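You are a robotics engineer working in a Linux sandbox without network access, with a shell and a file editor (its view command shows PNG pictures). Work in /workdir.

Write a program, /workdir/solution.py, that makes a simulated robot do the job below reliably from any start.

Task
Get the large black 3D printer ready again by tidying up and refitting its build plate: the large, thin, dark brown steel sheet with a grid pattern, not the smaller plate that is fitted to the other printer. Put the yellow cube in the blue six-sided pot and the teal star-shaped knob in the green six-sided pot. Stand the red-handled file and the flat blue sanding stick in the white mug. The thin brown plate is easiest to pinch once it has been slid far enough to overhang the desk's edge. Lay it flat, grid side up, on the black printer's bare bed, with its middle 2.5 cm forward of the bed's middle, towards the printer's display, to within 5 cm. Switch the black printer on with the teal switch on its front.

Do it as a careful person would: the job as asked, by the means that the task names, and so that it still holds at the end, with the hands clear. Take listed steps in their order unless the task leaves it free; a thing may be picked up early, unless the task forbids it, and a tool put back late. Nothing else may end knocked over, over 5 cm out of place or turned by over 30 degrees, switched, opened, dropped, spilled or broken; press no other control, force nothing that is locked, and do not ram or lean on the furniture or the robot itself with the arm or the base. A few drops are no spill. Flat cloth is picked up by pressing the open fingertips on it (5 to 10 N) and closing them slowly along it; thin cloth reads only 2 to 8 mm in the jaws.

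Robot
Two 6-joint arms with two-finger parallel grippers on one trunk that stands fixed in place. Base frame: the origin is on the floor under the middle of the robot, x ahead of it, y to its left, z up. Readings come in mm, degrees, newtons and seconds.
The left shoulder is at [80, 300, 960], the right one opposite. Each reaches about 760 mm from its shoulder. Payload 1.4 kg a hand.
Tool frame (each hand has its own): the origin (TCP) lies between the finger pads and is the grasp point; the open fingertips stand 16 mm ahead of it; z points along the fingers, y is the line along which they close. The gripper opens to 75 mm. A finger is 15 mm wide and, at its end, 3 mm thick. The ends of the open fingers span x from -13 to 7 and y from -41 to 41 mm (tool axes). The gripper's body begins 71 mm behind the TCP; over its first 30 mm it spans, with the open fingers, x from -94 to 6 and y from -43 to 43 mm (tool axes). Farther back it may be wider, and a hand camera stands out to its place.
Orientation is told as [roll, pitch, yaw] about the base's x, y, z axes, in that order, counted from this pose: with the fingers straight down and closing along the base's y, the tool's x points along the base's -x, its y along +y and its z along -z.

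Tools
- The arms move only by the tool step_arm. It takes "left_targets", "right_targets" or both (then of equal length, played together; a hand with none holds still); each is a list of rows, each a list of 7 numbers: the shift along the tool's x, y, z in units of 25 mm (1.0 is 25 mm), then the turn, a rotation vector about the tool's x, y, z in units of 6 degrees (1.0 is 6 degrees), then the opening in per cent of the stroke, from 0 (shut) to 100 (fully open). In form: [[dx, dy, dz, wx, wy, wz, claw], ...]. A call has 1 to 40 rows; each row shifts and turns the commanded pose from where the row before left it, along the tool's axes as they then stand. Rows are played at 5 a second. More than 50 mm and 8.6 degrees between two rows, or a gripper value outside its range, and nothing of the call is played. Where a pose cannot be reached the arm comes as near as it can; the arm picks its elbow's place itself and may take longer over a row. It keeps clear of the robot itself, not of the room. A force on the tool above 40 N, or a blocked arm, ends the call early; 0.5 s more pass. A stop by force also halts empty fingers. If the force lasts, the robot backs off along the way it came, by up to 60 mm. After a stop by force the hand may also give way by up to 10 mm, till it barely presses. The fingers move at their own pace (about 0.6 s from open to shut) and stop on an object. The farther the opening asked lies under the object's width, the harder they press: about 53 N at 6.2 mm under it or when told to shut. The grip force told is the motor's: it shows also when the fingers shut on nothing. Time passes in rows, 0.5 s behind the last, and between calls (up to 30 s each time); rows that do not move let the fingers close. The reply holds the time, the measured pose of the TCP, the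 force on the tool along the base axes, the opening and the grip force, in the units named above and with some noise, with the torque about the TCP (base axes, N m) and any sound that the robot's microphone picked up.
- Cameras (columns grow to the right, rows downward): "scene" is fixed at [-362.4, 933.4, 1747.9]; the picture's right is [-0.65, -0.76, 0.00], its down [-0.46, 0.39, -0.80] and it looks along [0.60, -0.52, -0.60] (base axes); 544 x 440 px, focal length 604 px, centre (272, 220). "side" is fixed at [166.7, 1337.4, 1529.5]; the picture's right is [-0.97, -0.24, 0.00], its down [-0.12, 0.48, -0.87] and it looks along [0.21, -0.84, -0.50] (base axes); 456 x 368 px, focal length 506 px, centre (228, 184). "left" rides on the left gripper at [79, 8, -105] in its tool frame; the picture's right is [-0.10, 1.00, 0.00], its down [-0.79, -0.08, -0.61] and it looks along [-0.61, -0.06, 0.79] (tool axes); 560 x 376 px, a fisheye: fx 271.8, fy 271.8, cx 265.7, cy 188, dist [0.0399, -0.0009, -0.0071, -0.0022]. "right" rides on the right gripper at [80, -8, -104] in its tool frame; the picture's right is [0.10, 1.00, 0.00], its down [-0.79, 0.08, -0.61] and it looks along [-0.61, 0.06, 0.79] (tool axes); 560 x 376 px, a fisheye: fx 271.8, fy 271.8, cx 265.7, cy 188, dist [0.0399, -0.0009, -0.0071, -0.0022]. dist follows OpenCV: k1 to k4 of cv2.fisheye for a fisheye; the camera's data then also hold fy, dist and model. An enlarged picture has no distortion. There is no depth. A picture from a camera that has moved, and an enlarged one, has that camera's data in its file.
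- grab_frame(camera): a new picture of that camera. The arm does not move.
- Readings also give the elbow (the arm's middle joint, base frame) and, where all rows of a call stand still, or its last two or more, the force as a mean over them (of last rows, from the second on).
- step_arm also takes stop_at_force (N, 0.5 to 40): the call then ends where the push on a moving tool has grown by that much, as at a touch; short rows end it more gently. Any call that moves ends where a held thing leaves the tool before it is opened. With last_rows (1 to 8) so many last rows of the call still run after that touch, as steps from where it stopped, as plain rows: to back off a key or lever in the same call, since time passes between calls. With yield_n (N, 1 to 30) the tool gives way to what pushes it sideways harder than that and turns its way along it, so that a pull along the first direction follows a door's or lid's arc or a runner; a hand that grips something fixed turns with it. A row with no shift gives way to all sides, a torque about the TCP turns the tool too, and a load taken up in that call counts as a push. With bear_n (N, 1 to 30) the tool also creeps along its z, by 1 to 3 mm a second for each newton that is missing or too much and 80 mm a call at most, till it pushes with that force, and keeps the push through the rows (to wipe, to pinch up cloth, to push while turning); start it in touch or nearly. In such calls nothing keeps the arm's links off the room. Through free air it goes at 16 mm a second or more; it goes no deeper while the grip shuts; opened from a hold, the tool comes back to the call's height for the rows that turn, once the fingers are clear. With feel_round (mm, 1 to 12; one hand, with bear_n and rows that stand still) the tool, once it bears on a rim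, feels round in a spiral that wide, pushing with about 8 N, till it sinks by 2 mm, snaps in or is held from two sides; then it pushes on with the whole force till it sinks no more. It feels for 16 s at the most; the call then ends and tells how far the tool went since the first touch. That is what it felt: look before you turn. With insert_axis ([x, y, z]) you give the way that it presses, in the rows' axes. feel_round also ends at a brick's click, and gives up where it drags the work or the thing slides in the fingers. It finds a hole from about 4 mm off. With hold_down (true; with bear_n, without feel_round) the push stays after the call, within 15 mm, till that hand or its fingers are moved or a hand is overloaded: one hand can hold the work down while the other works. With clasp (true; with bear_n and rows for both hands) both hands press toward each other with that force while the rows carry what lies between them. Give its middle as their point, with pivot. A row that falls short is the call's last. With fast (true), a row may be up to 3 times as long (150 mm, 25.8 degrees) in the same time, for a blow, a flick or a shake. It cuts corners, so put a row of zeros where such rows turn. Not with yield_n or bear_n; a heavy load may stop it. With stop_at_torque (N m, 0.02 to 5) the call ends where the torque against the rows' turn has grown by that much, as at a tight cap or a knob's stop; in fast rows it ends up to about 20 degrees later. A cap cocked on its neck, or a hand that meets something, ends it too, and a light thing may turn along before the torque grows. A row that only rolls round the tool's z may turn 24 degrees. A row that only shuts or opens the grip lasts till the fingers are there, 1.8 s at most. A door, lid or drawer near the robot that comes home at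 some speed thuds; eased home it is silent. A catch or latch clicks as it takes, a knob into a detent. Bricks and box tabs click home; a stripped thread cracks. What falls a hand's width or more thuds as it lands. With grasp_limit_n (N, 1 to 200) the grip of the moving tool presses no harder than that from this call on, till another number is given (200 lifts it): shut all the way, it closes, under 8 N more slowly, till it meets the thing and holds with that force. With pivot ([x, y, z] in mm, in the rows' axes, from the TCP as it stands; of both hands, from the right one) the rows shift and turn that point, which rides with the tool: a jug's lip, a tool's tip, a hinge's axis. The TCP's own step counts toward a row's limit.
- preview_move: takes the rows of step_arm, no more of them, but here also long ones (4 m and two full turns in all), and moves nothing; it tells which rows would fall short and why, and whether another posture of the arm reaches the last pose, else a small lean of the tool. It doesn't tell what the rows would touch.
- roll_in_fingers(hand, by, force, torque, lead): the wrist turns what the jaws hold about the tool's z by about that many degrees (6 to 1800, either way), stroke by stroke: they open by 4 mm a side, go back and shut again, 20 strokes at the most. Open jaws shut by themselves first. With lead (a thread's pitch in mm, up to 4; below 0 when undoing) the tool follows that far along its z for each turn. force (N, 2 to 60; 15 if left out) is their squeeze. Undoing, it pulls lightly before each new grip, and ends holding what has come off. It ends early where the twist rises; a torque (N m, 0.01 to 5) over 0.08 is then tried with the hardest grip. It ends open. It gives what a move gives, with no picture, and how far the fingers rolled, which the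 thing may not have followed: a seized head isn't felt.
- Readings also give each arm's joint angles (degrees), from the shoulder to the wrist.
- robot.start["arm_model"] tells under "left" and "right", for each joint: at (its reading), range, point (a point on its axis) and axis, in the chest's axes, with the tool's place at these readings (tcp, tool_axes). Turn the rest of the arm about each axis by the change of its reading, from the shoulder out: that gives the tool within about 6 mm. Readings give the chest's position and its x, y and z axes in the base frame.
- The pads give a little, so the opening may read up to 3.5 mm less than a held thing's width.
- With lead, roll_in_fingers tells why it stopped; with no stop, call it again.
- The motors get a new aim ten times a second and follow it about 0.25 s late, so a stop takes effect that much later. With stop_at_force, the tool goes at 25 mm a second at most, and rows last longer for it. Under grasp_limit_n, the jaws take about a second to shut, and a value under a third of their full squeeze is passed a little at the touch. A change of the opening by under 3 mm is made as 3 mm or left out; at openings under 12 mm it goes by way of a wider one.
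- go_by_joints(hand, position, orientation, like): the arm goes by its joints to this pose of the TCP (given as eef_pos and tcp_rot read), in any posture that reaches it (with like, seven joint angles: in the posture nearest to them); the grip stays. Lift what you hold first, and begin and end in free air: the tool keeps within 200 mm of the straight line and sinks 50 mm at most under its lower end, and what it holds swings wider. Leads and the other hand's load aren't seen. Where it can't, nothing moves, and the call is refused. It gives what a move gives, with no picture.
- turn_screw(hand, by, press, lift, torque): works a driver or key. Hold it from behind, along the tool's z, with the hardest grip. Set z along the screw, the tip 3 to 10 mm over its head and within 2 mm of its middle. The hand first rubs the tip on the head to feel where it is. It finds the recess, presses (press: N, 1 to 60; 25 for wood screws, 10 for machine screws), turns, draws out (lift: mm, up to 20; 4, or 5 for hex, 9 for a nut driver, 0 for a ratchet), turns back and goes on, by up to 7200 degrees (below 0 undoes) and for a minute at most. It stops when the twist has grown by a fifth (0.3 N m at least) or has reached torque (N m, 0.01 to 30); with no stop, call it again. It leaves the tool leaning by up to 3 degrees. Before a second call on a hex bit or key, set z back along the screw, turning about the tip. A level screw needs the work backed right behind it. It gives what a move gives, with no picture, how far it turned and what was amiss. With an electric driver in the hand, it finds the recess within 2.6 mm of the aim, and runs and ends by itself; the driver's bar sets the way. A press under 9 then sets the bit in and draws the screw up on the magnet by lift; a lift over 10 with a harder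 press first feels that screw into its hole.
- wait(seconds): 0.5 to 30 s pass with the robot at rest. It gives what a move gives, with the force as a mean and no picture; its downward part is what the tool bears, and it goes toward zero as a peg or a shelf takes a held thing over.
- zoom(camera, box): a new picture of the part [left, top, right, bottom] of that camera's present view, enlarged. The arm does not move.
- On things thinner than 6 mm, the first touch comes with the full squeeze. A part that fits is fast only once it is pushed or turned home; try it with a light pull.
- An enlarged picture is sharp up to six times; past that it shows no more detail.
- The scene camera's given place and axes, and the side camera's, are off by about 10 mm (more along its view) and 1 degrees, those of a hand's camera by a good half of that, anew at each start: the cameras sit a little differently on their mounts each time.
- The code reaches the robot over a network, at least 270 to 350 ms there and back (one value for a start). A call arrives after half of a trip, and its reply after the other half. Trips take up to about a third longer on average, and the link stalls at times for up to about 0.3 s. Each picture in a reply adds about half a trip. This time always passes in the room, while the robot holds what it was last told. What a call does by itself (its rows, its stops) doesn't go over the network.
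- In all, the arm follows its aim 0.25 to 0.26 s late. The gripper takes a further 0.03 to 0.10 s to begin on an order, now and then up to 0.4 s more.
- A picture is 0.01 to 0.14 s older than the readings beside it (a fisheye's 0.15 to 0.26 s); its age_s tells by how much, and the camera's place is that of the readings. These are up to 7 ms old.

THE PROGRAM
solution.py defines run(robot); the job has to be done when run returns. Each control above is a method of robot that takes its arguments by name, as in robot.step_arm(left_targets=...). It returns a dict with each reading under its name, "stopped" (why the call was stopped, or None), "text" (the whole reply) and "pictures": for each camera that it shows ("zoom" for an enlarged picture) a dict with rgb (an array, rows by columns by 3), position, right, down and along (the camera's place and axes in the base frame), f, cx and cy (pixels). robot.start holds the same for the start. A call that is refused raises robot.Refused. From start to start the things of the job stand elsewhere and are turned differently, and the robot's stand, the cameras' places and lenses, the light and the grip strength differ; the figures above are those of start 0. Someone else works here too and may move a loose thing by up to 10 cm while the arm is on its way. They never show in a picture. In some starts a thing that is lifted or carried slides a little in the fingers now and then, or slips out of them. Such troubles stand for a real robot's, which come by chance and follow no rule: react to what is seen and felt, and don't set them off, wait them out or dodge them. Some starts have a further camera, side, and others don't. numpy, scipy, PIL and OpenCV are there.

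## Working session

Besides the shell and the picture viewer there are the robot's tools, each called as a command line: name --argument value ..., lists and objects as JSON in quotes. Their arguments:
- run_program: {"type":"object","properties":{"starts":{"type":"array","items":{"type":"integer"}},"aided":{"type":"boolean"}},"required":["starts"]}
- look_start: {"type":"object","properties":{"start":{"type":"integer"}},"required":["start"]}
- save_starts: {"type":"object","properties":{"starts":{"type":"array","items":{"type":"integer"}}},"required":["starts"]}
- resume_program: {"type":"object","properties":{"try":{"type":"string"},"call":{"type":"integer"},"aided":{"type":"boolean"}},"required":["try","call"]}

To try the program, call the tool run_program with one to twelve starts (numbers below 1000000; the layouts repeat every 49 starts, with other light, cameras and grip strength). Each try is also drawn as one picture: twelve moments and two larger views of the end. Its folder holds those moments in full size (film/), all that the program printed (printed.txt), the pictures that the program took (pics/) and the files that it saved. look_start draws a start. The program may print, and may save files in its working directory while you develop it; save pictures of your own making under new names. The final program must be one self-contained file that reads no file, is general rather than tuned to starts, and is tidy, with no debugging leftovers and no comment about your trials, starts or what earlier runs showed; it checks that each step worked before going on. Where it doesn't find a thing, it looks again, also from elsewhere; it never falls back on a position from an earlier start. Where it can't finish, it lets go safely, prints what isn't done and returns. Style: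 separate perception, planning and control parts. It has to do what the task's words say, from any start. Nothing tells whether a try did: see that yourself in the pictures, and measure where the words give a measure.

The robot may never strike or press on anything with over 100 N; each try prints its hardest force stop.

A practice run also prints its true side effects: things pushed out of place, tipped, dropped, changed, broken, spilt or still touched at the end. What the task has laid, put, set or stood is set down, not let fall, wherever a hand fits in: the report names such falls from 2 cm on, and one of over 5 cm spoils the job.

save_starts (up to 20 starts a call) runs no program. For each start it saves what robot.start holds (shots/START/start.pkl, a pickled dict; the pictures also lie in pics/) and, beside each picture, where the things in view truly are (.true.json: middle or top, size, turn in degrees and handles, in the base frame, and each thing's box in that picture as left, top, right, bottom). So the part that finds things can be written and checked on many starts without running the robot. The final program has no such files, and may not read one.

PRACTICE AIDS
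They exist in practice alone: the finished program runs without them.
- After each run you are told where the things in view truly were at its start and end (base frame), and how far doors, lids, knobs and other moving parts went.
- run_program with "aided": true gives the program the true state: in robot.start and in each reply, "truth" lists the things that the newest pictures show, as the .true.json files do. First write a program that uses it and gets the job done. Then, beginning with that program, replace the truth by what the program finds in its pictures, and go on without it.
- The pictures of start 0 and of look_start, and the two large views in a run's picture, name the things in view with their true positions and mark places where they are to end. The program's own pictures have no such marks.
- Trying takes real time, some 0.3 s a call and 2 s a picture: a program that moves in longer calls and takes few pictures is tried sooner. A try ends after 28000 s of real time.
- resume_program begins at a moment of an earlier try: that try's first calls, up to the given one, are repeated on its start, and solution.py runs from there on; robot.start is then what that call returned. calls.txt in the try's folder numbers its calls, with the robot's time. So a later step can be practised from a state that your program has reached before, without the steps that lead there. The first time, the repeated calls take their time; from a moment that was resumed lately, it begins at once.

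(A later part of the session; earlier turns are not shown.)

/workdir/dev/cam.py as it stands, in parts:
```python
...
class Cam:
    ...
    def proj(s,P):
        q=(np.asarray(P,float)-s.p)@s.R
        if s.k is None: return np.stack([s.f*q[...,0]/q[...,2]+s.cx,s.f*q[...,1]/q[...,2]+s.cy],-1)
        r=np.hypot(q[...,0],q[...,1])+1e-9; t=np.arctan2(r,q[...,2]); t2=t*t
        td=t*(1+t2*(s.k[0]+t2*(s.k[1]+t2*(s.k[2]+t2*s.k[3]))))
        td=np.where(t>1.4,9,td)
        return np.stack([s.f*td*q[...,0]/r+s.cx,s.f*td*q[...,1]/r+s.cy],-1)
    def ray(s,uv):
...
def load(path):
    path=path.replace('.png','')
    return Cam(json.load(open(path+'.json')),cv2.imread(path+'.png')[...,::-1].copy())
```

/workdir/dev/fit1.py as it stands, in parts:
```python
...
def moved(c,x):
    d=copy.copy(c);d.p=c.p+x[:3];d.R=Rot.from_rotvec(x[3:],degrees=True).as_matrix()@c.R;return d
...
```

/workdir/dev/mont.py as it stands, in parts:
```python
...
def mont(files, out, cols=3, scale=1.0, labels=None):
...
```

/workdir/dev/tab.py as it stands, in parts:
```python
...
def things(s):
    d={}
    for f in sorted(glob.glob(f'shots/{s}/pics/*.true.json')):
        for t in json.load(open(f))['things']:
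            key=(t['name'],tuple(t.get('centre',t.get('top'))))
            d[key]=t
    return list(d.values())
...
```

View /workdir/v/a.png

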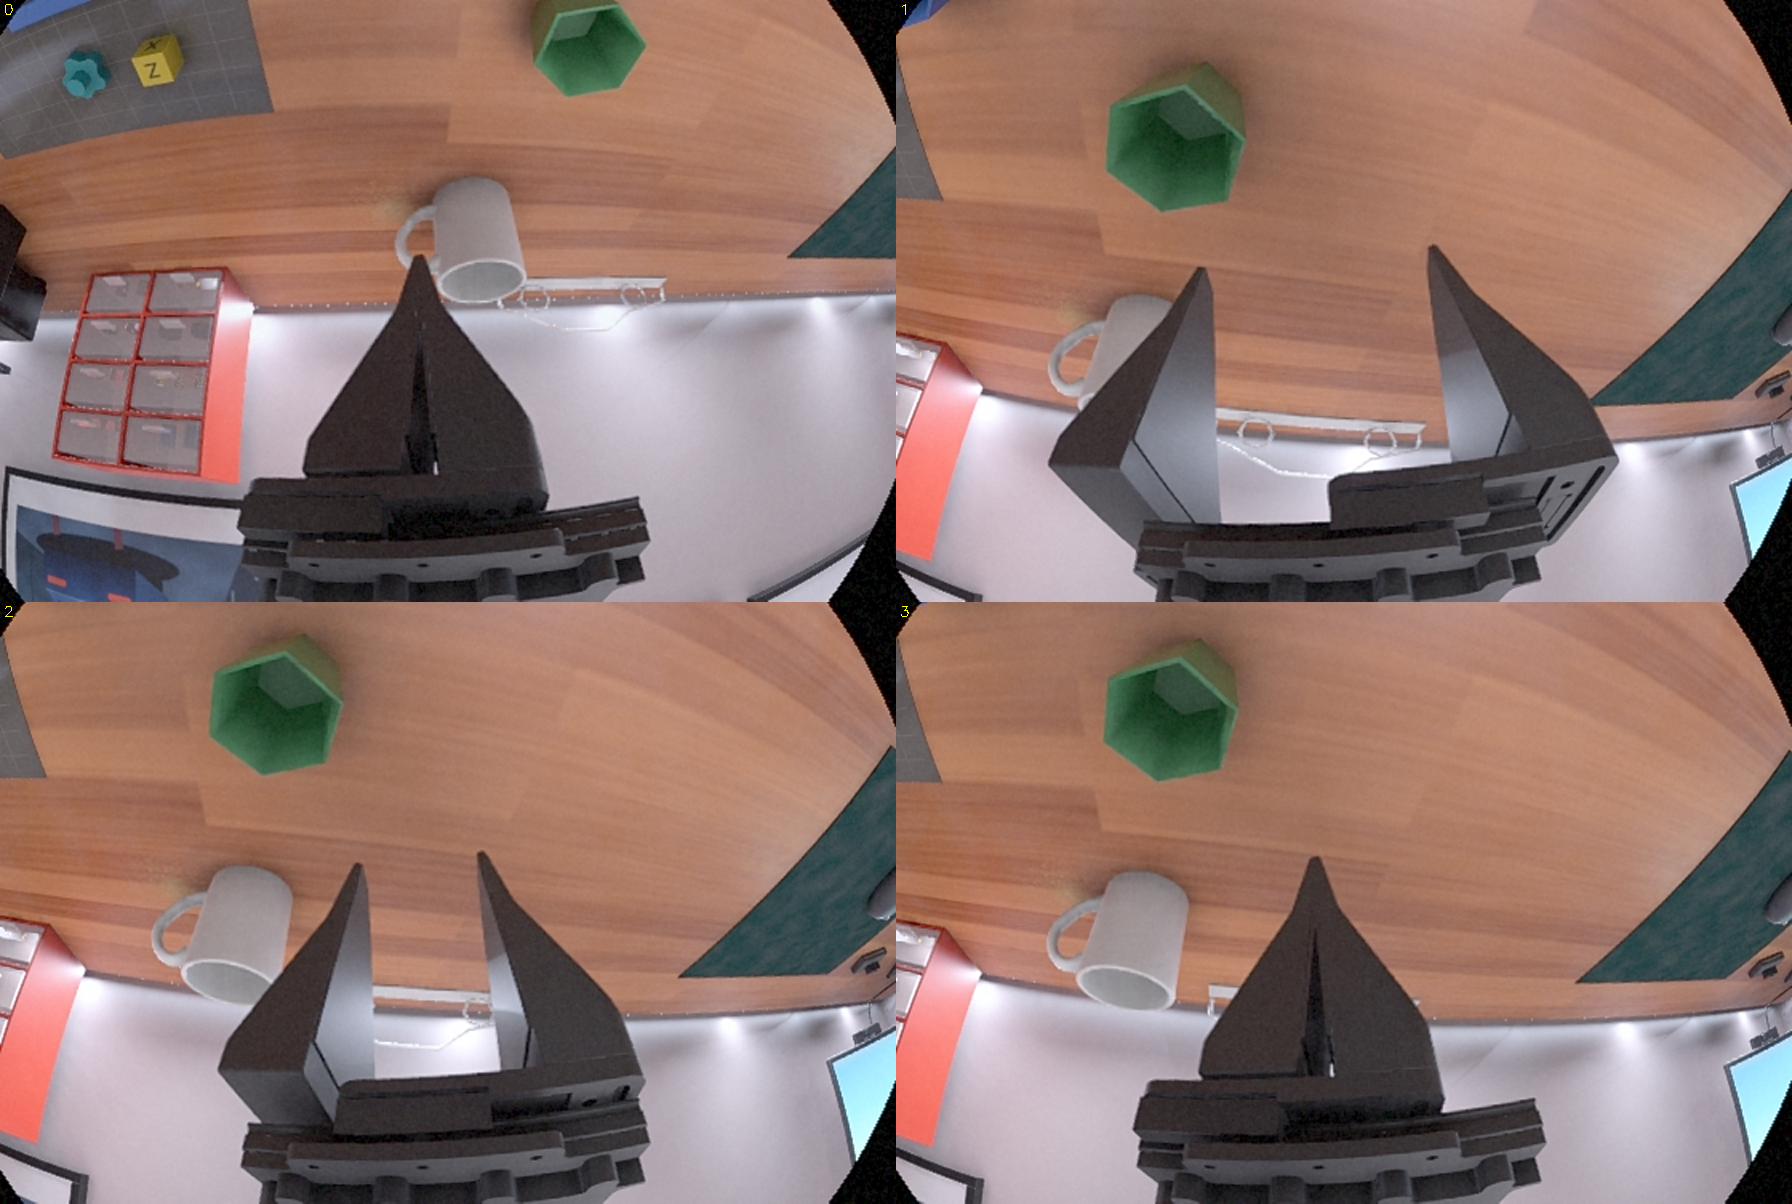

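```bash
cd /workdir; cat > dev/col.py <<'E'
import sys,pickle; sys.path.insert(0,'dev')
from cam import *; from fit1 import fit,moved; from mont import mont; from tab import things
np.set_printoptions(precision=2,suppress=True,linewidth=200)
S={}; ims=[]
for s in range(60):
    st=pickle.load(open(f'shots/{s}/start.pkl','rb'))
    if st['left_eef_pos'][1]>400: continue
    c=Cam(st['pictures']['left']);T=things(s);N={t['name']:np.array(t.get('centre',[0,0,0])) for t in T}
    x,obs,sd,unc=fit(c,N['build plate'])
    if unc[:3].max()>2 or abs(x[3:]).max()>8: continue
    c=moved(c,x)
    P={'cube':N['test cube']+[-12,8,8],'stick':N['sanding stick']+[0,20,3],'red':N['hand file']+[0,45,6],'blade':N['hand file']+[0,-30,0],'plate':N['hand file']+[-20,0,-6],'wood':N['build plate']+[-90,175,-6],'knob':N['printed star knob']+[-12,0,0],'tab':N['build plate']+[-125,0,6]}
    im=cv2.blur(c.rgb,(3,3))
    for k,p in P.items():
        u,v=c.proj(p)
        if 0<u<560 and 0<v<376: S.setdefault(k,[]).append(im[int(v),int(u)])
for k,v in S.items():
    v=np.array(v); h=cv2.cvtColor(v[None].astype(np.float32)/255,cv2.COLOR_RGB2HSV)[0]
    if k in('red','plate'): h[:,0]=(h[:,0]+180)%360-180
    print(k,len(v),'rgb',np.median(v,0),'H',np.percentile(h[:,0],[5,25,50,75,95]).round(),'S',np.percentile(h[:,1],[5,25,50,95]),'V',np.percentile(h[:,2],[5,25,50,95]))
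SS=[4,9,13,16,17,18,26,33,38,41,50,58]
mont([f'shots/{s}/pics/000_left.png' for s in SS],'v/a.png',4,.75,SS)
E
python3 dev/col.py
```

```text
cube 43 rgb [67. 46.  9.] H [  5.  38.  41.  43. 336.] S [0.1  0.29 0.9  0.96] V [0.1  0.16 0.26 0.37]
stick 43 rgb [ 41.  57. 110.] H [  0. 224. 225. 225. 227.] S [0.23 0.58 0.64 0.68] V [0.12 0.36 0.43 0.63]
red 43 rgb [133.  37.  36.] H [-3. -1.  0.  1.  2.] S [0.22 0.71 0.73 0.77] V [0.12 0.47 0.52 0.65]
blade 43 rgb [87. 80. 85.] H [231. 277. 300. 325. 351.] S [0.05 0.07 0.09 0.14] V [0.25 0.32 0.35 0.44]
plate 43 rgb [64. 55. 53.] H [-45.  -6.   7.  13.  21.] S [0.09 0.12 0.16 0.26] V [0.2  0.23 0.25 0.31]
wood 42 rgb [126.   70.5  55.5] H [ 8. 11. 11. 13. 16.] S [0.42 0.51 0.57 0.63] V [0.38 0.43 0.49 0.62]
knob 43 rgb [33. 75. 79.] H [  0. 179. 184. 188. 350.] S [0.19 0.26 0.62 0.68] V [0.1  0.17 0.31 0.43]
tab 43 rgb [41. 38. 41.] H [ 32. 260. 280. 314. 335.] S [0.07 0.09 0.11 0.17] V [0.13 0.16 0.16 0.21]
```

View /workdir/v/a.png

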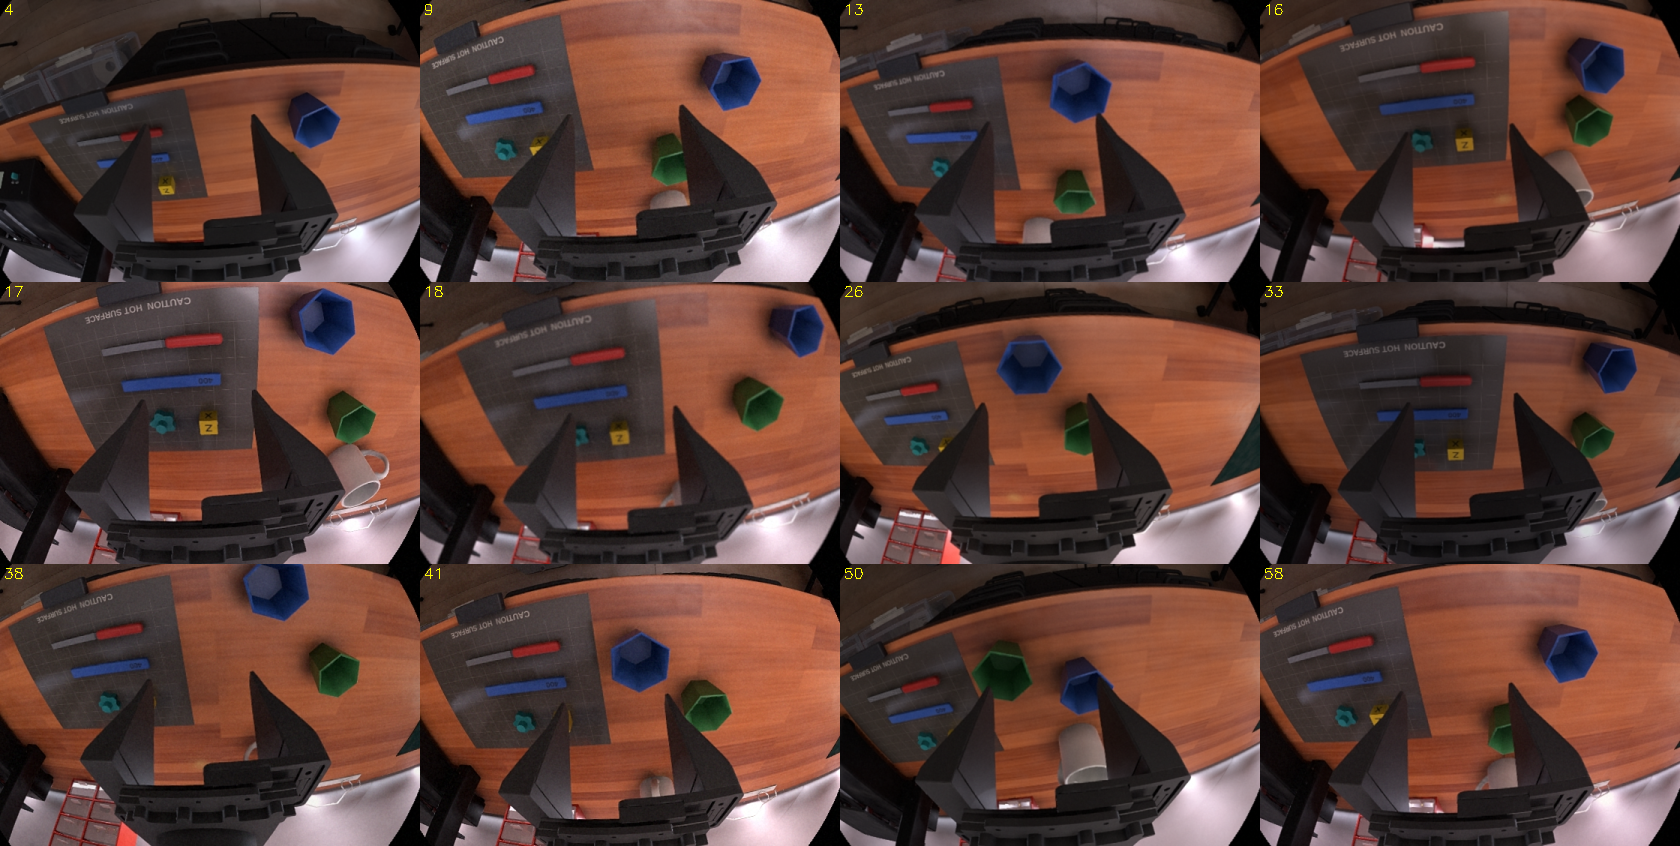

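```bash
cd /workdir; cat > dev/fing.py <<'E'
import sys,pickle; sys.path.insert(0,'dev')
from cam import *; from mont import mont
from scipy.ndimage import map_coordinates
np.set_printoptions(precision=1,suppress=True,linewidth=200)
st=pickle.load(open('shots/0/start.pkl','rb'))
Rt=Rot.from_euler('xyz',st['left_tcp_rot'],degrees=True).as_matrix()@np.diag([-1,1,-1.]);c0=Cam(st['pictures']['left'])
p=Rt.T@(c0.p-st['left_eef_pos']);R=Rt.T@c0.R;print(p,R.round(3).tolist())
p=p+[2.3,0,-3.5];R=Rot.from_rotvec([-.8,-.25,.3],degrees=True).as_matrix()@R
C=[]
for f,w in(('025',74.4),('029',37.6),('032',0)):
    c=load('runs/006_start0/pics/'+f+'_left');c.p=p;c.R=R;C.append((c,w/2))
for ang in list(np.arange(29.5,34,.5))+list(np.arange(34,62,2.)):
    d=np.array([-np.sin(np.radians(ang)),0,np.cos(np.radians(ang))]);s=np.linspace(-1.1,1.1,2200);res={}
    for c,w in C:
        uv=c.proj(p+100*(d+s[:,None]*[0,1,0]));v=map_coordinates(c.rgb[...,0].astype(float),[uv[:,1]-.5,uv[:,0]-.5],order=1,cval=255)
        dark=v<62
        i=np.flatnonzero(np.diff(dark.astype(int)))
        if len(i)<2: continue
        res.setdefault('o-',[]).append((s[i[0]],-w));res.setdefault('o+',[]).append((s[i[-1]],w))
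    o=f'{ang}'
    for k,v in res.items():
        if len(v)<3: continue
        v=np.array(v);A=np.c_[v[:,0],-np.ones(3)];x,*_=np.linalg.lstsq(A,v[:,1]-p[1],rcond=None)
        P=p+x[0]*d;o+=f' | {k} x={P[0]:.1f} z={P[2]:.1f} t={x[1]:.1f} e={np.abs(A@x-v[:,1]+p[1]).max():.1f}'
    print(o)
for name,uvs in {'far edge L':[(1213-896,310),(1215-896,400),(1218-896,515)],'far edge R':[(1430-896,290),(1440-896,380),(1450-896,460)]}.items():
    c,w=C[0];w=-w if name[-1]=='L' else w
    d=c.ray(np.array(uvs)/1.6);print(name,p+d*((w-p[1])/d[:,1])[:,None])
E
python3 dev/fing.py
```

```text
[  78.8    7.5 -104.1] [[-0.097, -0.787, -0.61], [0.995, -0.077, -0.059], [-0.0, -0.613, 0.79]]
29.5
30.0
30.5
31.0
31.5
32.0 | o- x=9.2 z=7.4 t=-1.8 e=0.3 | o+ x=8.4 z=8.7 t=1.5 e=0.2
32.5 | o- x=113.7 z=-158.9 t=46.0 e=19.9 | o+ x=8.2 z=6.8 t=2.1 e=0.4
33.0 | o- x=141.4 z=-200.5 t=84.2 e=9.4 | o+ x=8.2 z=4.5 t=2.5 e=0.3
33.5 | o- x=114.4 z=-157.9 t=50.6 e=16.1 | o+ x=8.0 z=2.7 t=2.9 e=0.2
34.0 | o- x=8.9 z=-0.6 t=-3.6 e=0.3 | o+ x=76.6 z=-100.9 t=-7.7 e=20.0
36.0 | o- x=9.6 z=-9.3 t=-4.8 e=0.1 | o+ x=102.7 z=-137.4 t=-40.2 e=9.0
38.0 | o- x=8.8 z=-15.2 t=-6.2 e=0.1 | o+ x=106.5 z=-140.2 t=-42.5 e=8.9
40.0 | o- x=9.3 z=-22.1 t=-8.2 e=0.3 | o+ x=111.9 z=-144.4 t=-46.1 e=8.9
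42.0 | o- x=9.4 z=-28.0 t=-10.6 e=0.3 | o+ x=-8.2 z=-8.5 t=112.5 e=12.5
44.0 | o- x=9.1 z=-33.1 t=-12.9 e=0.2 | o+ x=-12.5 z=-10.8 t=105.1 e=12.6
46.0 | o- x=9.6 z=-38.6 t=-14.8 e=0.3 | o+ x=-19.1 z=-10.9 t=99.7 e=12.7
48.0 | o- x=50.0 z=-79.6 t=1.4 e=5.9 | o+ x=-27.7 z=-9.7 t=95.8 e=12.3
50.0 | o- x=9.0 z=-47.1 t=-19.1 e=0.3 | o+ x=-34.1 z=-11.0 t=88.7 e=12.6
52.0 | o- x=9.1 z=-51.4 t=-20.8 e=0.3 | o+ x=-117.1 z=47.2 t=145.2 e=3.9
54.0 | o- x=9.1 z=-55.3 t=-22.4 e=0.3 | o+ x=152.3 z=-159.4 t=-77.5 e=17.7
56.0 | o- x=8.7 z=-58.8 t=-23.7 e=0.3 | o+ x=117.4 z=-132.1 t=-37.0 e=8.7
58.0 | o- x=8.9 z=-62.5 t=-23.6 e=0.3 | o+ x=33.3 z=-77.8 t=14.7 e=3.8
60.0 | o- x=7.1 z=-64.9 t=-23.8 e=0.3 | o+ x=-79.5 z=-14.9 t=166.8 e=2.3
far edge L [[ -7.5 -37.2   6.6]
 [-25.8 -37.2 -18. ]
 [-45.  -37.2 -50.2]]
far edge R [[ -8.6  37.2   8.3]
 [-28.9  37.2 -14.4]
 [-42.1  37.2 -37.4]]
```

```bash
mkdir -p /workdir/src; cd /workdir; cat > src/00_geometry.py <<'E'
"""Tidy a 3D printer's build plate, lay it on the printer's bed and switch the printer on.

Units are millimetres and degrees; poses are 4 x 4 matrices in the robot's base frame.
Parts: geometry and known shapes, perception, planning, control, and the job itself.
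"""
import itertools
import math
from dataclasses import dataclass, replace

import cv2
import numpy as np
from scipy.ndimage import map_coordinates
from scipy.optimize import least_squares

# ======================================================================================
# Geometry
# ======================================================================================

UP = np.array([0.0, 0.0, 1.0])
FINGERS_DOWN = np.diag([-1.0, 1.0, -1.0])


def rot(x=0.0, y=0.0, z=0.0):
    """Rotation matrix of a rotation vector."""
    return cv2.Rodrigues(np.radians([x, y, z], dtype=float))[0]


def rotvec(matrix):
    return np.degrees(cv2.Rodrigues(np.ascontiguousarray(matrix[:3, :3]))[0].ravel())


def pose(position=(0.0, 0.0, 0.0), rotation=None):
    result = np.eye(4)
    result[:3, 3] = position
    if rotation is not None:
        result[:3, :3] = rotation
    return result


def inverse(frame):
    back = frame[:3, :3].T
    return pose(-back @ frame[:3, 3], back)


def apply(frame, points):
    return np.asarray(points, float) @ frame[:3, :3].T + frame[:3, 3]


def shifted(frame, by):
    return pose(frame[:3, 3] + by, frame[:3, :3])


def nudge(six):
    """Small pose from three shifts and a rotation vector."""
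    return pose(six[:3], rot(*six[3:]))


def difference(start, end):
    """The six numbers that nudge start onto end, in start's axes."""
    step = inverse(start) @ end
    return np.r_[step[:3, 3], rotvec(step)]


def between(start, end, part):
    turn = rotvec(start[:3, :3].T @ end[:3, :3])
    return pose(start[:3, 3] + part * (end[:3, 3] - start[:3, 3]), start[:3, :3] @ rot(*(part * turn)))


def hand_axes(yaw, pitch=0.0, lean=0.0):
    """Fingers pitched away from the camera's side and leant along the closing line."""
    return rot(z=yaw) @ rot(x=lean) @ rot(y=-pitch) @ FINGERS_DOWN


def heading(vector):
    return math.degrees(math.atan2(vector[1], vector[0]))


def wrap(angle, period=360.0):
    return (angle + period / 2) % period - period / 2


def box_points(xs, ys, zs):
    return np.array(list(itertools.product(xs, ys, zs)), float)


def ring(radius, height, sides, centre=(0.0, 0.0)):
    angles = np.arange(sides) * 2 * np.pi / sides
    return np.c_[centre[0] + radius * np.cos(angles), centre[1] + radius * np.sin(angles),
                 np.full(sides, float(height))]


class Kinematics:
    """One arm. Joints: azimuth, shoulder, elbow, wrist pitch, wrist bend and roll."""

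    SHOULDER_OUT, UPPER_ARM, FOREARM, ELBOW_KINK = 20.0, 264.0, 252.3, 13.7
    WRIST_LINK, HAND_LENGTH, TCP_OFFSET = 74.0, 166.2, 44.2
    LOW = np.array([-140.0, -88.0, 2.0, -88.0, -88.0, -118.0])
    HIGH = np.array([140.0, 118.0, 175.0, 88.0, 88.0, 118.0])

    def __init__(self, root):
        self.root = np.asarray(root, float)

    def chain(self, joints):
        """Tool pose; elbow, wrist and hand joints; the axis of the wrist's bend."""
        azimuth, shoulder, elbow, pitch, bend, roll = np.radians(joints)
        out = np.array([math.cos(azimuth), math.sin(azimuth), 0.0])
        across = np.array([-out[1], out[0], 0.0])

        def along(angle):
            return math.sin(angle) * out + math.cos(angle) * UP

        link = shoulder + elbow + pitch
        at_elbow = self.root + self.SHOULDER_OUT * out + self.UPPER_ARM * along(shoulder)
        at_wrist = at_elbow + self.FOREARM * along(shoulder + elbow - math.radians(self.ELBOW_KINK))
        at_hand = at_wrist + self.WRIST_LINK * along(link)
        z = math.cos(bend) * along(link) + math.sin(bend) * across
        x0 = along(link + math.pi / 2)
        y0 = math.cos(bend) * across - math.sin(bend) * along(link)
        x = math.cos(roll) * x0 + math.sin(roll) * y0
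        y = math.cos(roll) * y0 - math.sin(roll) * x0
        tool = pose(at_hand + self.HAND_LENGTH * z + self.TCP_OFFSET * x, np.array([x, y, z]).T)
        return tool, (at_elbow, at_wrist, at_hand), x0

    def forward(self, joints):
        return self.chain(joints)[0]

    def solve(self, tool):
        """Joints for a tool pose, and how many millimetres the arm could still stretch."""
        x, y, z = tool[:3, :3].T
        hand = tool[:3, 3] - self.TCP_OFFSET * x - self.HAND_LENGTH * z - self.root
        azimuth = math.atan2(hand[1], hand[0])
        cos, sin = math.cos(azimuth), math.sin(azimuth)
        bend = math.asin(max(-1.0, min(1.0, z[1] * cos - z[0] * sin)))
        link = math.atan2(z[0] * cos + z[1] * sin, z[2]) % (2 * math.pi)
        out = math.hypot(hand[0], hand[1]) - self.SHOULDER_OUT - self.WRIST_LINK * math.sin(link)
        up = hand[2] - self.WRIST_LINK * math.cos(link)
        span, a, b = math.hypot(out, up), self.UPPER_ARM, self.FOREARM
        fold = math.acos(max(-1.0, min(1.0, (span * span - a * a - b * b) / (2 * a * b))))
        shoulder = math.atan2(out, up) - math.atan2(b * math.sin(fold), a + b * math.cos(fold))
        elbow = fold + math.radians(self.ELBOW_KINK)
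        x0 = np.array([cos * math.cos(link), sin * math.cos(link), -math.sin(link)])
        roll = math.atan2(-(y @ x0), x @ x0)
        return np.degrees([azimuth, shoulder, elbow, link - shoulder - elbow, bend, roll]), a + b - span

    def margin(self, joints, stretch):
        """Room left to the joints' ends and to the stretched arm; below zero is out of reach."""
        return min((joints - self.LOW).min(), (self.HIGH - joints).min(), stretch / 2)

    def gravity_torques(self, joints):
        """Rough torque of the arm's own weight on the three pitch joints, in N m."""
        azimuth = math.radians(joints[0])
        out = np.array([math.cos(azimuth), math.sin(azimuth), 0.0])
        tool, (elbow, wrist, hand), _ = self.chain(joints)
        e, w, h, t = ((p - self.root) @ out - self.SHOULDER_OUT for p in (elbow, wrist, hand, tool[:3, 3]))
        masses = np.array([1.3, 1.0, 0.85, 0.7])
        places = np.array([e / 2, (e + w) / 2, h, (h + t) / 2])
        return 9.8e-3 * np.array([masses @ places, masses[1:] @ (places[1:] - e), masses[2:] @ (places[2:] - w)])


E
cat > dev/mountstat.py <<'E'
import sys,pickle; sys.path.insert(0,'dev')
from cam import *; from mont import mont
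import copy
from scipy.optimize import least_squares
from scipy.ndimage import map_coordinates
np.set_printoptions(precision=2,suppress=True,linewidth=200)
Z=np.array([8.7,6.8,4.5,2.7,-.6,-9.3,-15.2,-22.1,-28,-33.1,-38.6,-47.1,-51.4,-55.3,-58.8])[::-1];Tt=np.array([1.5,2.1,2.5,2.9,3.5,4.8,6.2,8.2,10.6,12.8,15,19.,20.8,22.4,23.7])[::-1]
def model(w):
    z=np.linspace(-56,6,32);t=np.interp(z,Z,Tt);P=[];O=[]
    for s in(-1,1):
        P+=list(np.c_[np.full(32,9.),s*(w+t),z]);dt=np.gradient(t,z);O+=list(np.c_[np.zeros(32),np.full(32,s),-dt])
        for k in range(4):P.append([8.6,s*(w+1.),9.3]);O.append([0,0,1.])
    return np.array(P),np.array(O)
def mv(c,x):
    d=copy.copy(c);d.p=c.p+x[:3];d.R=Rot.from_rotvec(x[3:],degrees=True).as_matrix()@c.R;return d
def fit(c,w,x=None):
    W=cv2.GaussianBlur(np.log(c.rgb[...,0].astype(np.float32)+15),(0,0),.7);P,O=model(w);x=np.zeros(6)
    T=np.cross(O,[1,0,0])
    for rad,fs in((24,6),(14,3),(8,1),(4,.5),(2,.5)):
        d=mv(c,x);uv=d.proj(P);t=d.proj(P+T*.3)-uv;t/=np.linalg.norm(t,axis=1)[:,None];n=np.c_[t[:,1],-t[:,0]];n*=np.sign(np.sum(n*(d.proj(P+O*.3)-uv),1))[:,None]
        s=np.arange(-rad-3,rad+3.01,.5);S=uv[:,None]+s[None,:,None]*n[:,None]
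        v=map_coordinates(W,[S[...,1]-.5,S[...,0]-.5],order=1,cval=np.nan);g=np.nan_to_num(v[:,4:]-v[:,:-4]);ss=s[2:-2]
        k=np.argmax(g[:,1:-1],1)+1;i=np.arange(len(P));a,b,e=g[i,k-1],g[i,k],g[i,k+1]
        q=uv+(ss[k]+.5*np.clip(.5*(a-e)/(a-2*b+e-1e-9),-1,1))[:,None]*n;ok=b>.18
        f=lambda x:np.r_[np.sum((mv(c,x).proj(P[ok])-q[ok])*n[ok],1),x[:3]/5*.4,x[3:]/.7*.4]
        r=least_squares(f,x,loss='cauchy',f_scale=fs);x=r.x
    e=f(x)[:-6];return x,(abs(e)<.7).sum(),e[abs(e)<.7].std()
for h in('left','right'):
    X=[];N=[]
    for s in range(60):
        st=pickle.load(open(f'shots/{s}/start.pkl','rb'))
        Rt=Rot.from_euler('xyz',st[h+'_tcp_rot'],degrees=True).as_matrix()@np.diag([-1,1,-1.]);c=Cam(st['pictures'][h])
        c.p=Rt.T@(c.p-st[h+'_eef_pos']);c.R=Rt.T@c.R;N.append(np.r_[c.p,c.R[:,2]])
        x,n,sd=fit(c,37.5)
        if n>45:X.append(x)
        if s in(0,8,38):print(s,x,n,sd)
    X=np.array(X);print(h,len(X),'mean',X.mean(0),'sd',X.std(0),'nominal',np.mean(N,0),np.std(N,0))
E
python3 dev/mountstat.py
```

```text
0 [ 2.92 -0.36 -5.12 -0.87 -0.1   0.01] 66 0.25923752469177747
8 [-0.45 -6.78 -2.51 -1.34 -0.85 -2.18] 64 0.2514038490142945
38 [  1.57   0.98 -15.14   0.81  -0.17   0.21] 68 0.2744955733654199
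left 35 mean [ 2.71 -4.53 -6.05 -0.71 -0.32 -1.33] sd [5.09 9.43 4.35 1.91 0.7  3.59] nominal [  79.33    7.81 -103.94   -0.61   -0.06    0.79] [0.61 0.56 0.23 0.   0.   0.  ]
0 [ -0.44  -2.45 -29.68   5.06  -0.11  -7.33] 12 0.15076191118556198
8 [-40.5  -65.85  63.68 -39.72  -0.62 -21.32] 15 0.19563110826795116
38 [ 20.35 -16.12   9.67  -9.15  -8.79  -0.3 ] 39 0.2302606287740724
right 2 mean [-68.34  -9.31 -35.11   9.16  18.85 -12.75] sd [ 1.34 80.52 32.53 23.87  8.54 22.08] nominal [  79.19   -7.72 -106.55   -0.61    0.06    0.79] [0.34 0.37 0.34 0.   0.   0.  ]
```

```bash
cd /workdir; python3 - <<'E'
src=open('dev/mountstat.py').read().split("for h in('left'")[0]
exec(src)
X=[]
for s in range(60):
    st=pickle.load(open(f'shots/{s}/start.pkl','rb'));h='left'
    Rt=Rot.from_euler('xyz',st[h+'_tcp_rot'],degrees=True).as_matrix()@np.diag([-1,1,-1.]);c=Cam(st['pictures'][h])
    c.p=Rt.T@(c.p-st[h+'_eef_pos']);c.R=Rt.T@c.R;p0=c.p.copy();c.p=c.p+[2.5,0,-5.5]
    x,n,sd=fit(c,37.5)
    if n>56: X.append(x+[2.5,0,-5.5,0,0,0]); print(s,p0,X[-1],n)
X=np.array(X);print(len(X),X.mean(0),np.median(X,0),X.std(0))
for run in('005_start0','005_start8'):
    am,T,log=pickle.load(open(f'runs/{run}/calib.pkl','rb'))
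    for h in('left','right'):
        L=[l for l in log if l[0]==h];M=[]
        for _,r,pic in L:
            Rt=Rot.from_euler('xyz',r[h+'_tcp_rot'],degrees=True).as_matrix()@np.diag([-1,1,-1.]);c=Cam(pic)
            c.p=Rt.T@(c.p-r[h+'_eef_pos']);c.R=Rt.T@c.R;M.append(c.p)
        for k in(0,4):
            c.rgb=np.max([l[2]['rgb'] for l in L[k:k+4]],0);print(run,h,np.mean(M,0),np.std(M,0),fit(c,0))
E
```

```text
0 [  78.76    7.5  -104.11] [ 2.93 -0.39 -5.15 -0.88 -0.1   0.  ] 66
4 [  78.36    7.89 -104.03] [ 5.51 -2.39 -8.31 -0.27 -0.51 -0.84] 61
8 [  78.37    7.66 -103.89] [-0.45 -6.73 -2.55 -1.32 -0.85 -2.16] 64
11 [  79.4     8.42 -104.14] [ 1.9  -0.52 -8.28 -0.13 -0.06 -0.98] 71
13 [  78.77    8.15 -104.41] [ 2.93 -0.02 -5.48  0.84 -0.78  0.94] 63
14 [  79.88    6.93 -103.99] [-7.39  4.08 -1.39  0.09 -0.02 -0.57] 69
16 [  80.23    8.26 -104.09] [ 9.22 -1.79 -7.7  -0.52  0.2  -0.58] 70
17 [  80.06    8.33 -103.87] [-3.96  0.27 -5.7   0.17 -0.19  0.2 ] 70
18 [  78.69    7.11 -103.89] [12.77 -4.98 -8.31 -0.23 -0.56 -2.04] 64
19 [  78.17    7.87 -104.01] [ 1.52 -7.74 -1.91 -0.94  0.26 -0.31] 68
22 [  78.58    7.18 -103.84] [10.66 -1.18 -9.73  0.44 -0.4  -0.02] 70
26 [  79.78    8.36 -104.08] [ 2.05  1.66 -9.38 -0.16 -0.29  0.24] 70
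27 [  79.77    7.03 -103.96] [ 7.6  -0.95 -8.33 -0.49 -0.52 -0.74] 68
30 [  78.55    7.2  -103.8 ] [ 2.79 -5.04 -8.07  0.52  0.33 -0.07] 65
31 [  79.93    8.1  -103.9 ] [10.65 -0.93  0.47 -0.29 -0.09 -0.32] 65
33 [  79.62    7.93 -104.17] [ 0.8  -3.18 -9.33 -0.22  0.11 -0.07] 69
34 [  78.66    7.19 -104.09] [ 5.6  -6.2  -7.57 -2.49 -0.73 -4.93] 70
36 [  78.37    7.46 -104.12] [  6.92 -19.17  -9.85  -4.49  -1.62  -9.15] 58
38 [  79.65    7.85 -104.12] [  2.26  -0.66 -15.94   0.53  -0.35  -0.41] 70
40 [  80.35    8.04 -103.75] [-3.35 -4.48 -7.49  0.07 -0.46  0.26] 66
41 [  79.29    8.3  -103.93] [14.53  1.83 -5.44 -0.64 -0.15 -0.24] 65
48 [  79.4     8.43 -104.04] [ 4.18 -6.52 -9.54 -0.75 -0.33 -1.32] 65
49 [  79.61    8.2  -103.82] [-8.33 -6.74  6.17  0.3   1.02  1.21] 58
53 [  79.74    7.49 -104.14] [-1.39  3.82 -3.67 -0.75 -0.16  0.26] 66
57 [  78.98    6.97 -103.87] [  2.65  -2.29 -15.73  -0.82   0.52  -0.45] 58
58 [  79.21    8.37 -104.14] [ 4.77  1.45 -3.94  0.17 -0.3  -0.47] 68
26 [ 3.36 -2.65 -6.62 -0.47 -0.23 -0.87] [ 2.86 -1.48 -7.63 -0.25 -0.24 -0.37] [5.55 4.62 4.52 1.05 0.49 2.01]
005_start0 left [  78.98    7.67 -104.04] [0.25 0.38 0.17] (array([ 10.07,   1.23, -11.06,  -0.69,  -1.47,   0.16]), np.int64(69), np.float64(0.25368555885434946))
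005_start0 left [  78.98    7.67 -104.04] [0.25 0.38 0.17] (array([ 8.63,  0.79,  9.22, -0.49, -8.57,  0.08]), np.int64(33), np.float64(0.22470951166000308))
005_start0 right [  80.32   -7.65 -105.33] [0.29 0.22 0.16] (array([  1.84,  -3.45, -15.94,   0.23,  -1.79,  -0.35]), np.int64(65), np.float64(0.24637433199476916))
005_start0 right [  80.32   -7.65 -105.33] [0.29 0.22 0.16] (array([ -1.3 ,  -1.79, -10.04,   0.52,  -1.88,   0.16]), np.int64(65), np.float64(0.3078414877055186))
005_start8 left [  78.79    7.78 -103.73] [0.33 0.49 0.15] (array([  8.46,  -0.33, -11.98,  -0.26,  -1.82,   0.12]), np.int64(69), np.float64(0.24042340250394065))
005_start8 left [  78.79    7.78 -103.73] [0.33 0.49 0.15] (array([ 3.59, -0.96, -7.47, -0.78, -1.07,  0.12]), np.int64(34), np.float64(0.2354483970371906))
005_start8 right [  79.41   -7.51 -106.71] [0.31 0.6  0.13] (array([ 7.55,  3.95, -9.  , -0.04, -1.58,  0.03]), np.int64(72), np.float64(0.22493917627039176))
005_start8 right [  79.41   -7.51 -106.71] [0.31 0.6  0.13] (array([ 3.53,  4.01, -4.34, -0.19, -1.34,  0.06]), np.int64(62), np.float64(0.2595655979413278))
```

```bash
cd /workdir; python3 - <<'E'
src=open('dev/mountstat.py').read().split("for h in('left'")[0]
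exec(src)
am,T,log=pickle.load(open(f'runs/005_start0/calib.pkl','rb'));h='left'
_,r,pic=log[3]
Rt=Rot.from_euler('xyz',r[h+'_tcp_rot'],degrees=True).as_matrix()@np.diag([-1,1,-1.]);c=Cam(pic)
c.p=Rt.T@(c.p-r[h+'_eef_pos']);c.R=Rt.T@c.R
ims=[]
for rgb,w in((np.max([l[2]['rgb'] for l in log[0:4]],0),0),(load('runs/006_start0/pics/032_left').rgb,0),(load('runs/006_start0/pics/025_left').rgb,37.2)):
    c.rgb=rgb;x,n,sd=fit(c,w);print(x,n,sd)
    im=cv2.resize((255*(rgb/255.)**.6).astype(np.uint8)[140:320,170:360,::-1],None,fx=3.2,fy=3.2,interpolation=cv2.INTER_CUBIC)
    for xx,col in((x,(0,255,0)),(np.array([2.9,-.4,-5.1,-.88,-.1,0]),(255,255,0))):
        for u,v in mv(c,xx).proj(model(w)[0]): cv2.circle(im,(int((u-170)*3.2),int((v-140)*3.2)),1,col,-1)
    ims.append(im)
mont(ims,'v/a.png',3,1)
E
```

```text
[ 10.64   0.43 -11.15  -0.63  -1.36   0.2 ] 69 0.253745815240244
[ 11.54   0.58 -12.9   -0.61  -1.21   0.19] 71 0.23183562054886997
[ 2.91 -0.26 -5.23 -0.7   0.05  0.22] 70 0.26010869259963676
```

View /workdir/v/a.png

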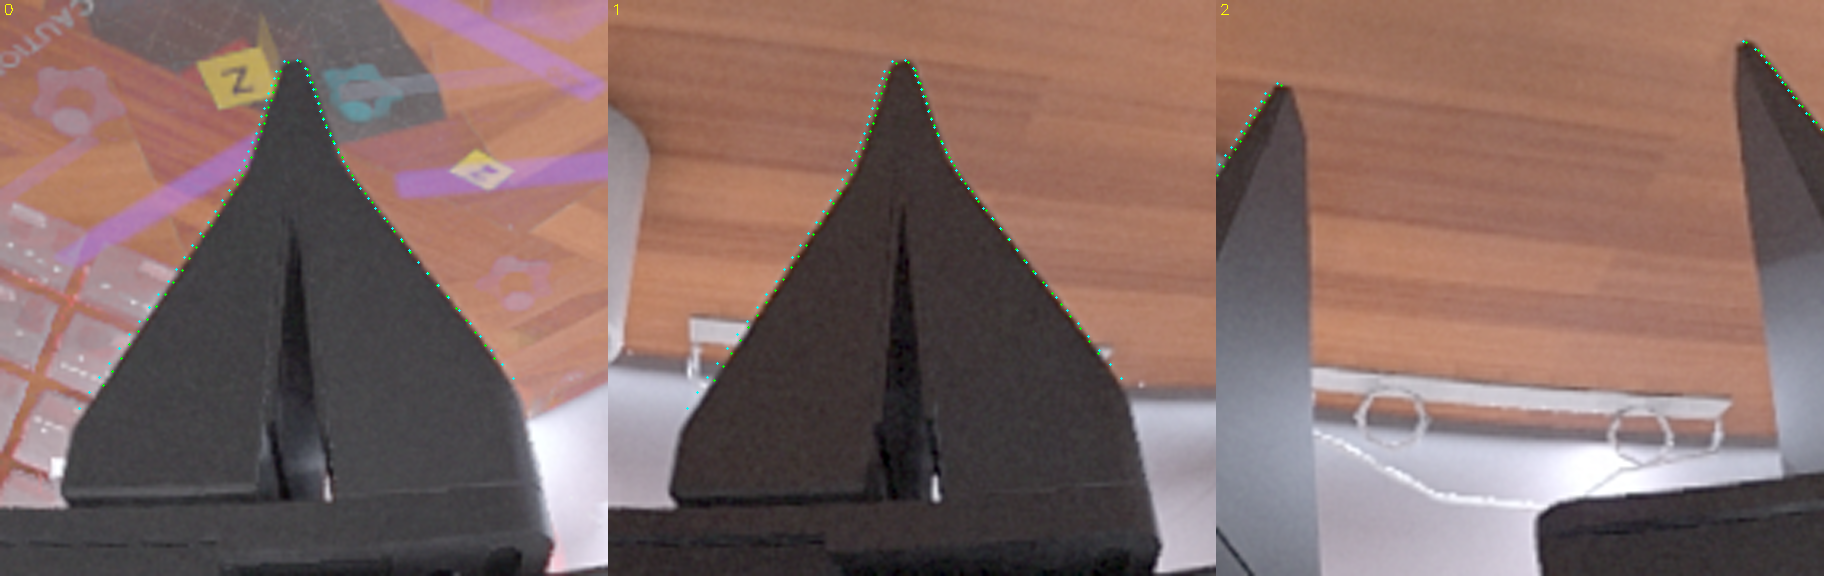

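```bash
cd /workdir; python3 - <<'E'
src=open('dev/mountstat.py').read().split("for h in('left'")[0]
exec(src)
np.set_printoptions(precision=1,suppress=True,linewidth=200)
am,T,log=pickle.load(open(f'runs/005_start0/calib.pkl','rb'));h='left'
_,r,pic=log[3]
Rt=Rot.from_euler('xyz',r[h+'_tcp_rot'],degrees=True).as_matrix()@np.diag([-1,1,-1.]);c=Cam(pic)
c.p=Rt.T@(c.p-r[h+'_eef_pos']);c.R=Rt.T@c.R
c=mv(c,np.array([2.9-2.7,-.3,-5.2+6.2,-.7,0,.2]))
for f,w in(('025',37.2),('029',18.8)):
    rgb=load(f'runs/006_start0/pics/{f}_left').rgb.astype(np.float32);W=cv2.GaussianBlur(rgb[...,0]-rgb[...,2],(0,0),.7)
    def scan(P):
        uv=c.proj(P);v=map_coordinates(W,[uv[:,1]-.5,uv[:,0]-.5],order=1);g=v[20:]-v[:-20];k=np.argmax(g);lo=max(k-12,0);gg=np.maximum(g[lo:k+13]-g[k]*.6,0);return P[10+int(round(lo+gg@np.arange(len(gg))/gg.sum()))],g[k]
    for s in(-1,1):
        o=[];i=[]
        for z in(13,10,5,0,-5,-10,-15,-20,-25,-30):
            t=np.arange(-2,20,.05);P,g=scan(np.c_[0*t+6.3,s*(w+t),0*t+z]);o.append(abs(P[1])-w if g>20 else np.nan)
        for z in(15,13,10,5,0,-5,-10,-20,-30):
            t=np.arange(0,60,.1);P,g=scan(np.c_[6-t,0*t+s*w,0*t+z]);i.append(P[0] if g>12 else np.nan)
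        t=np.arange(5,25,.05);tip=scan(np.c_[0*t+6.,0*t+s*(w+.7),t])
        print(f,s,'outer',np.array(o),'inner',np.array(i),'tip',tip[0][2].round(1))
E
```

```text
025 -1 outer [2.2 2.6 3.5 nan nan nan nan nan nan nan] inner [ -7.5 -10.8 -18.1 -18.4 -19.6 -49.9 -43.    nan   nan] tip 15.0
025 1 outer [ 2.2  2.6  3.5  4.6  5.6  6.2  7.9 10.2 12.2 14.3] inner [  nan   nan -14.7   nan   nan -24.2 -26.8 -33.4   nan] tip 15.4
029 -1 outer [ 2.6  2.8  4.1  4.9  5.9  6.7  8.4 10.4 12.7 14.1] inner [-12.6 -11.  -52.8 -49.2 -42.9 -36.5 -30.7   nan   nan] tip 15.2
029 1 outer [ 2.6  3.2  4.   4.9  5.7  6.7  8.2 10.4 12.6 14.6] inner [  nan   nan   nan   nan -51.3 -45.1 -39.    nan   nan] tip 15.3
```

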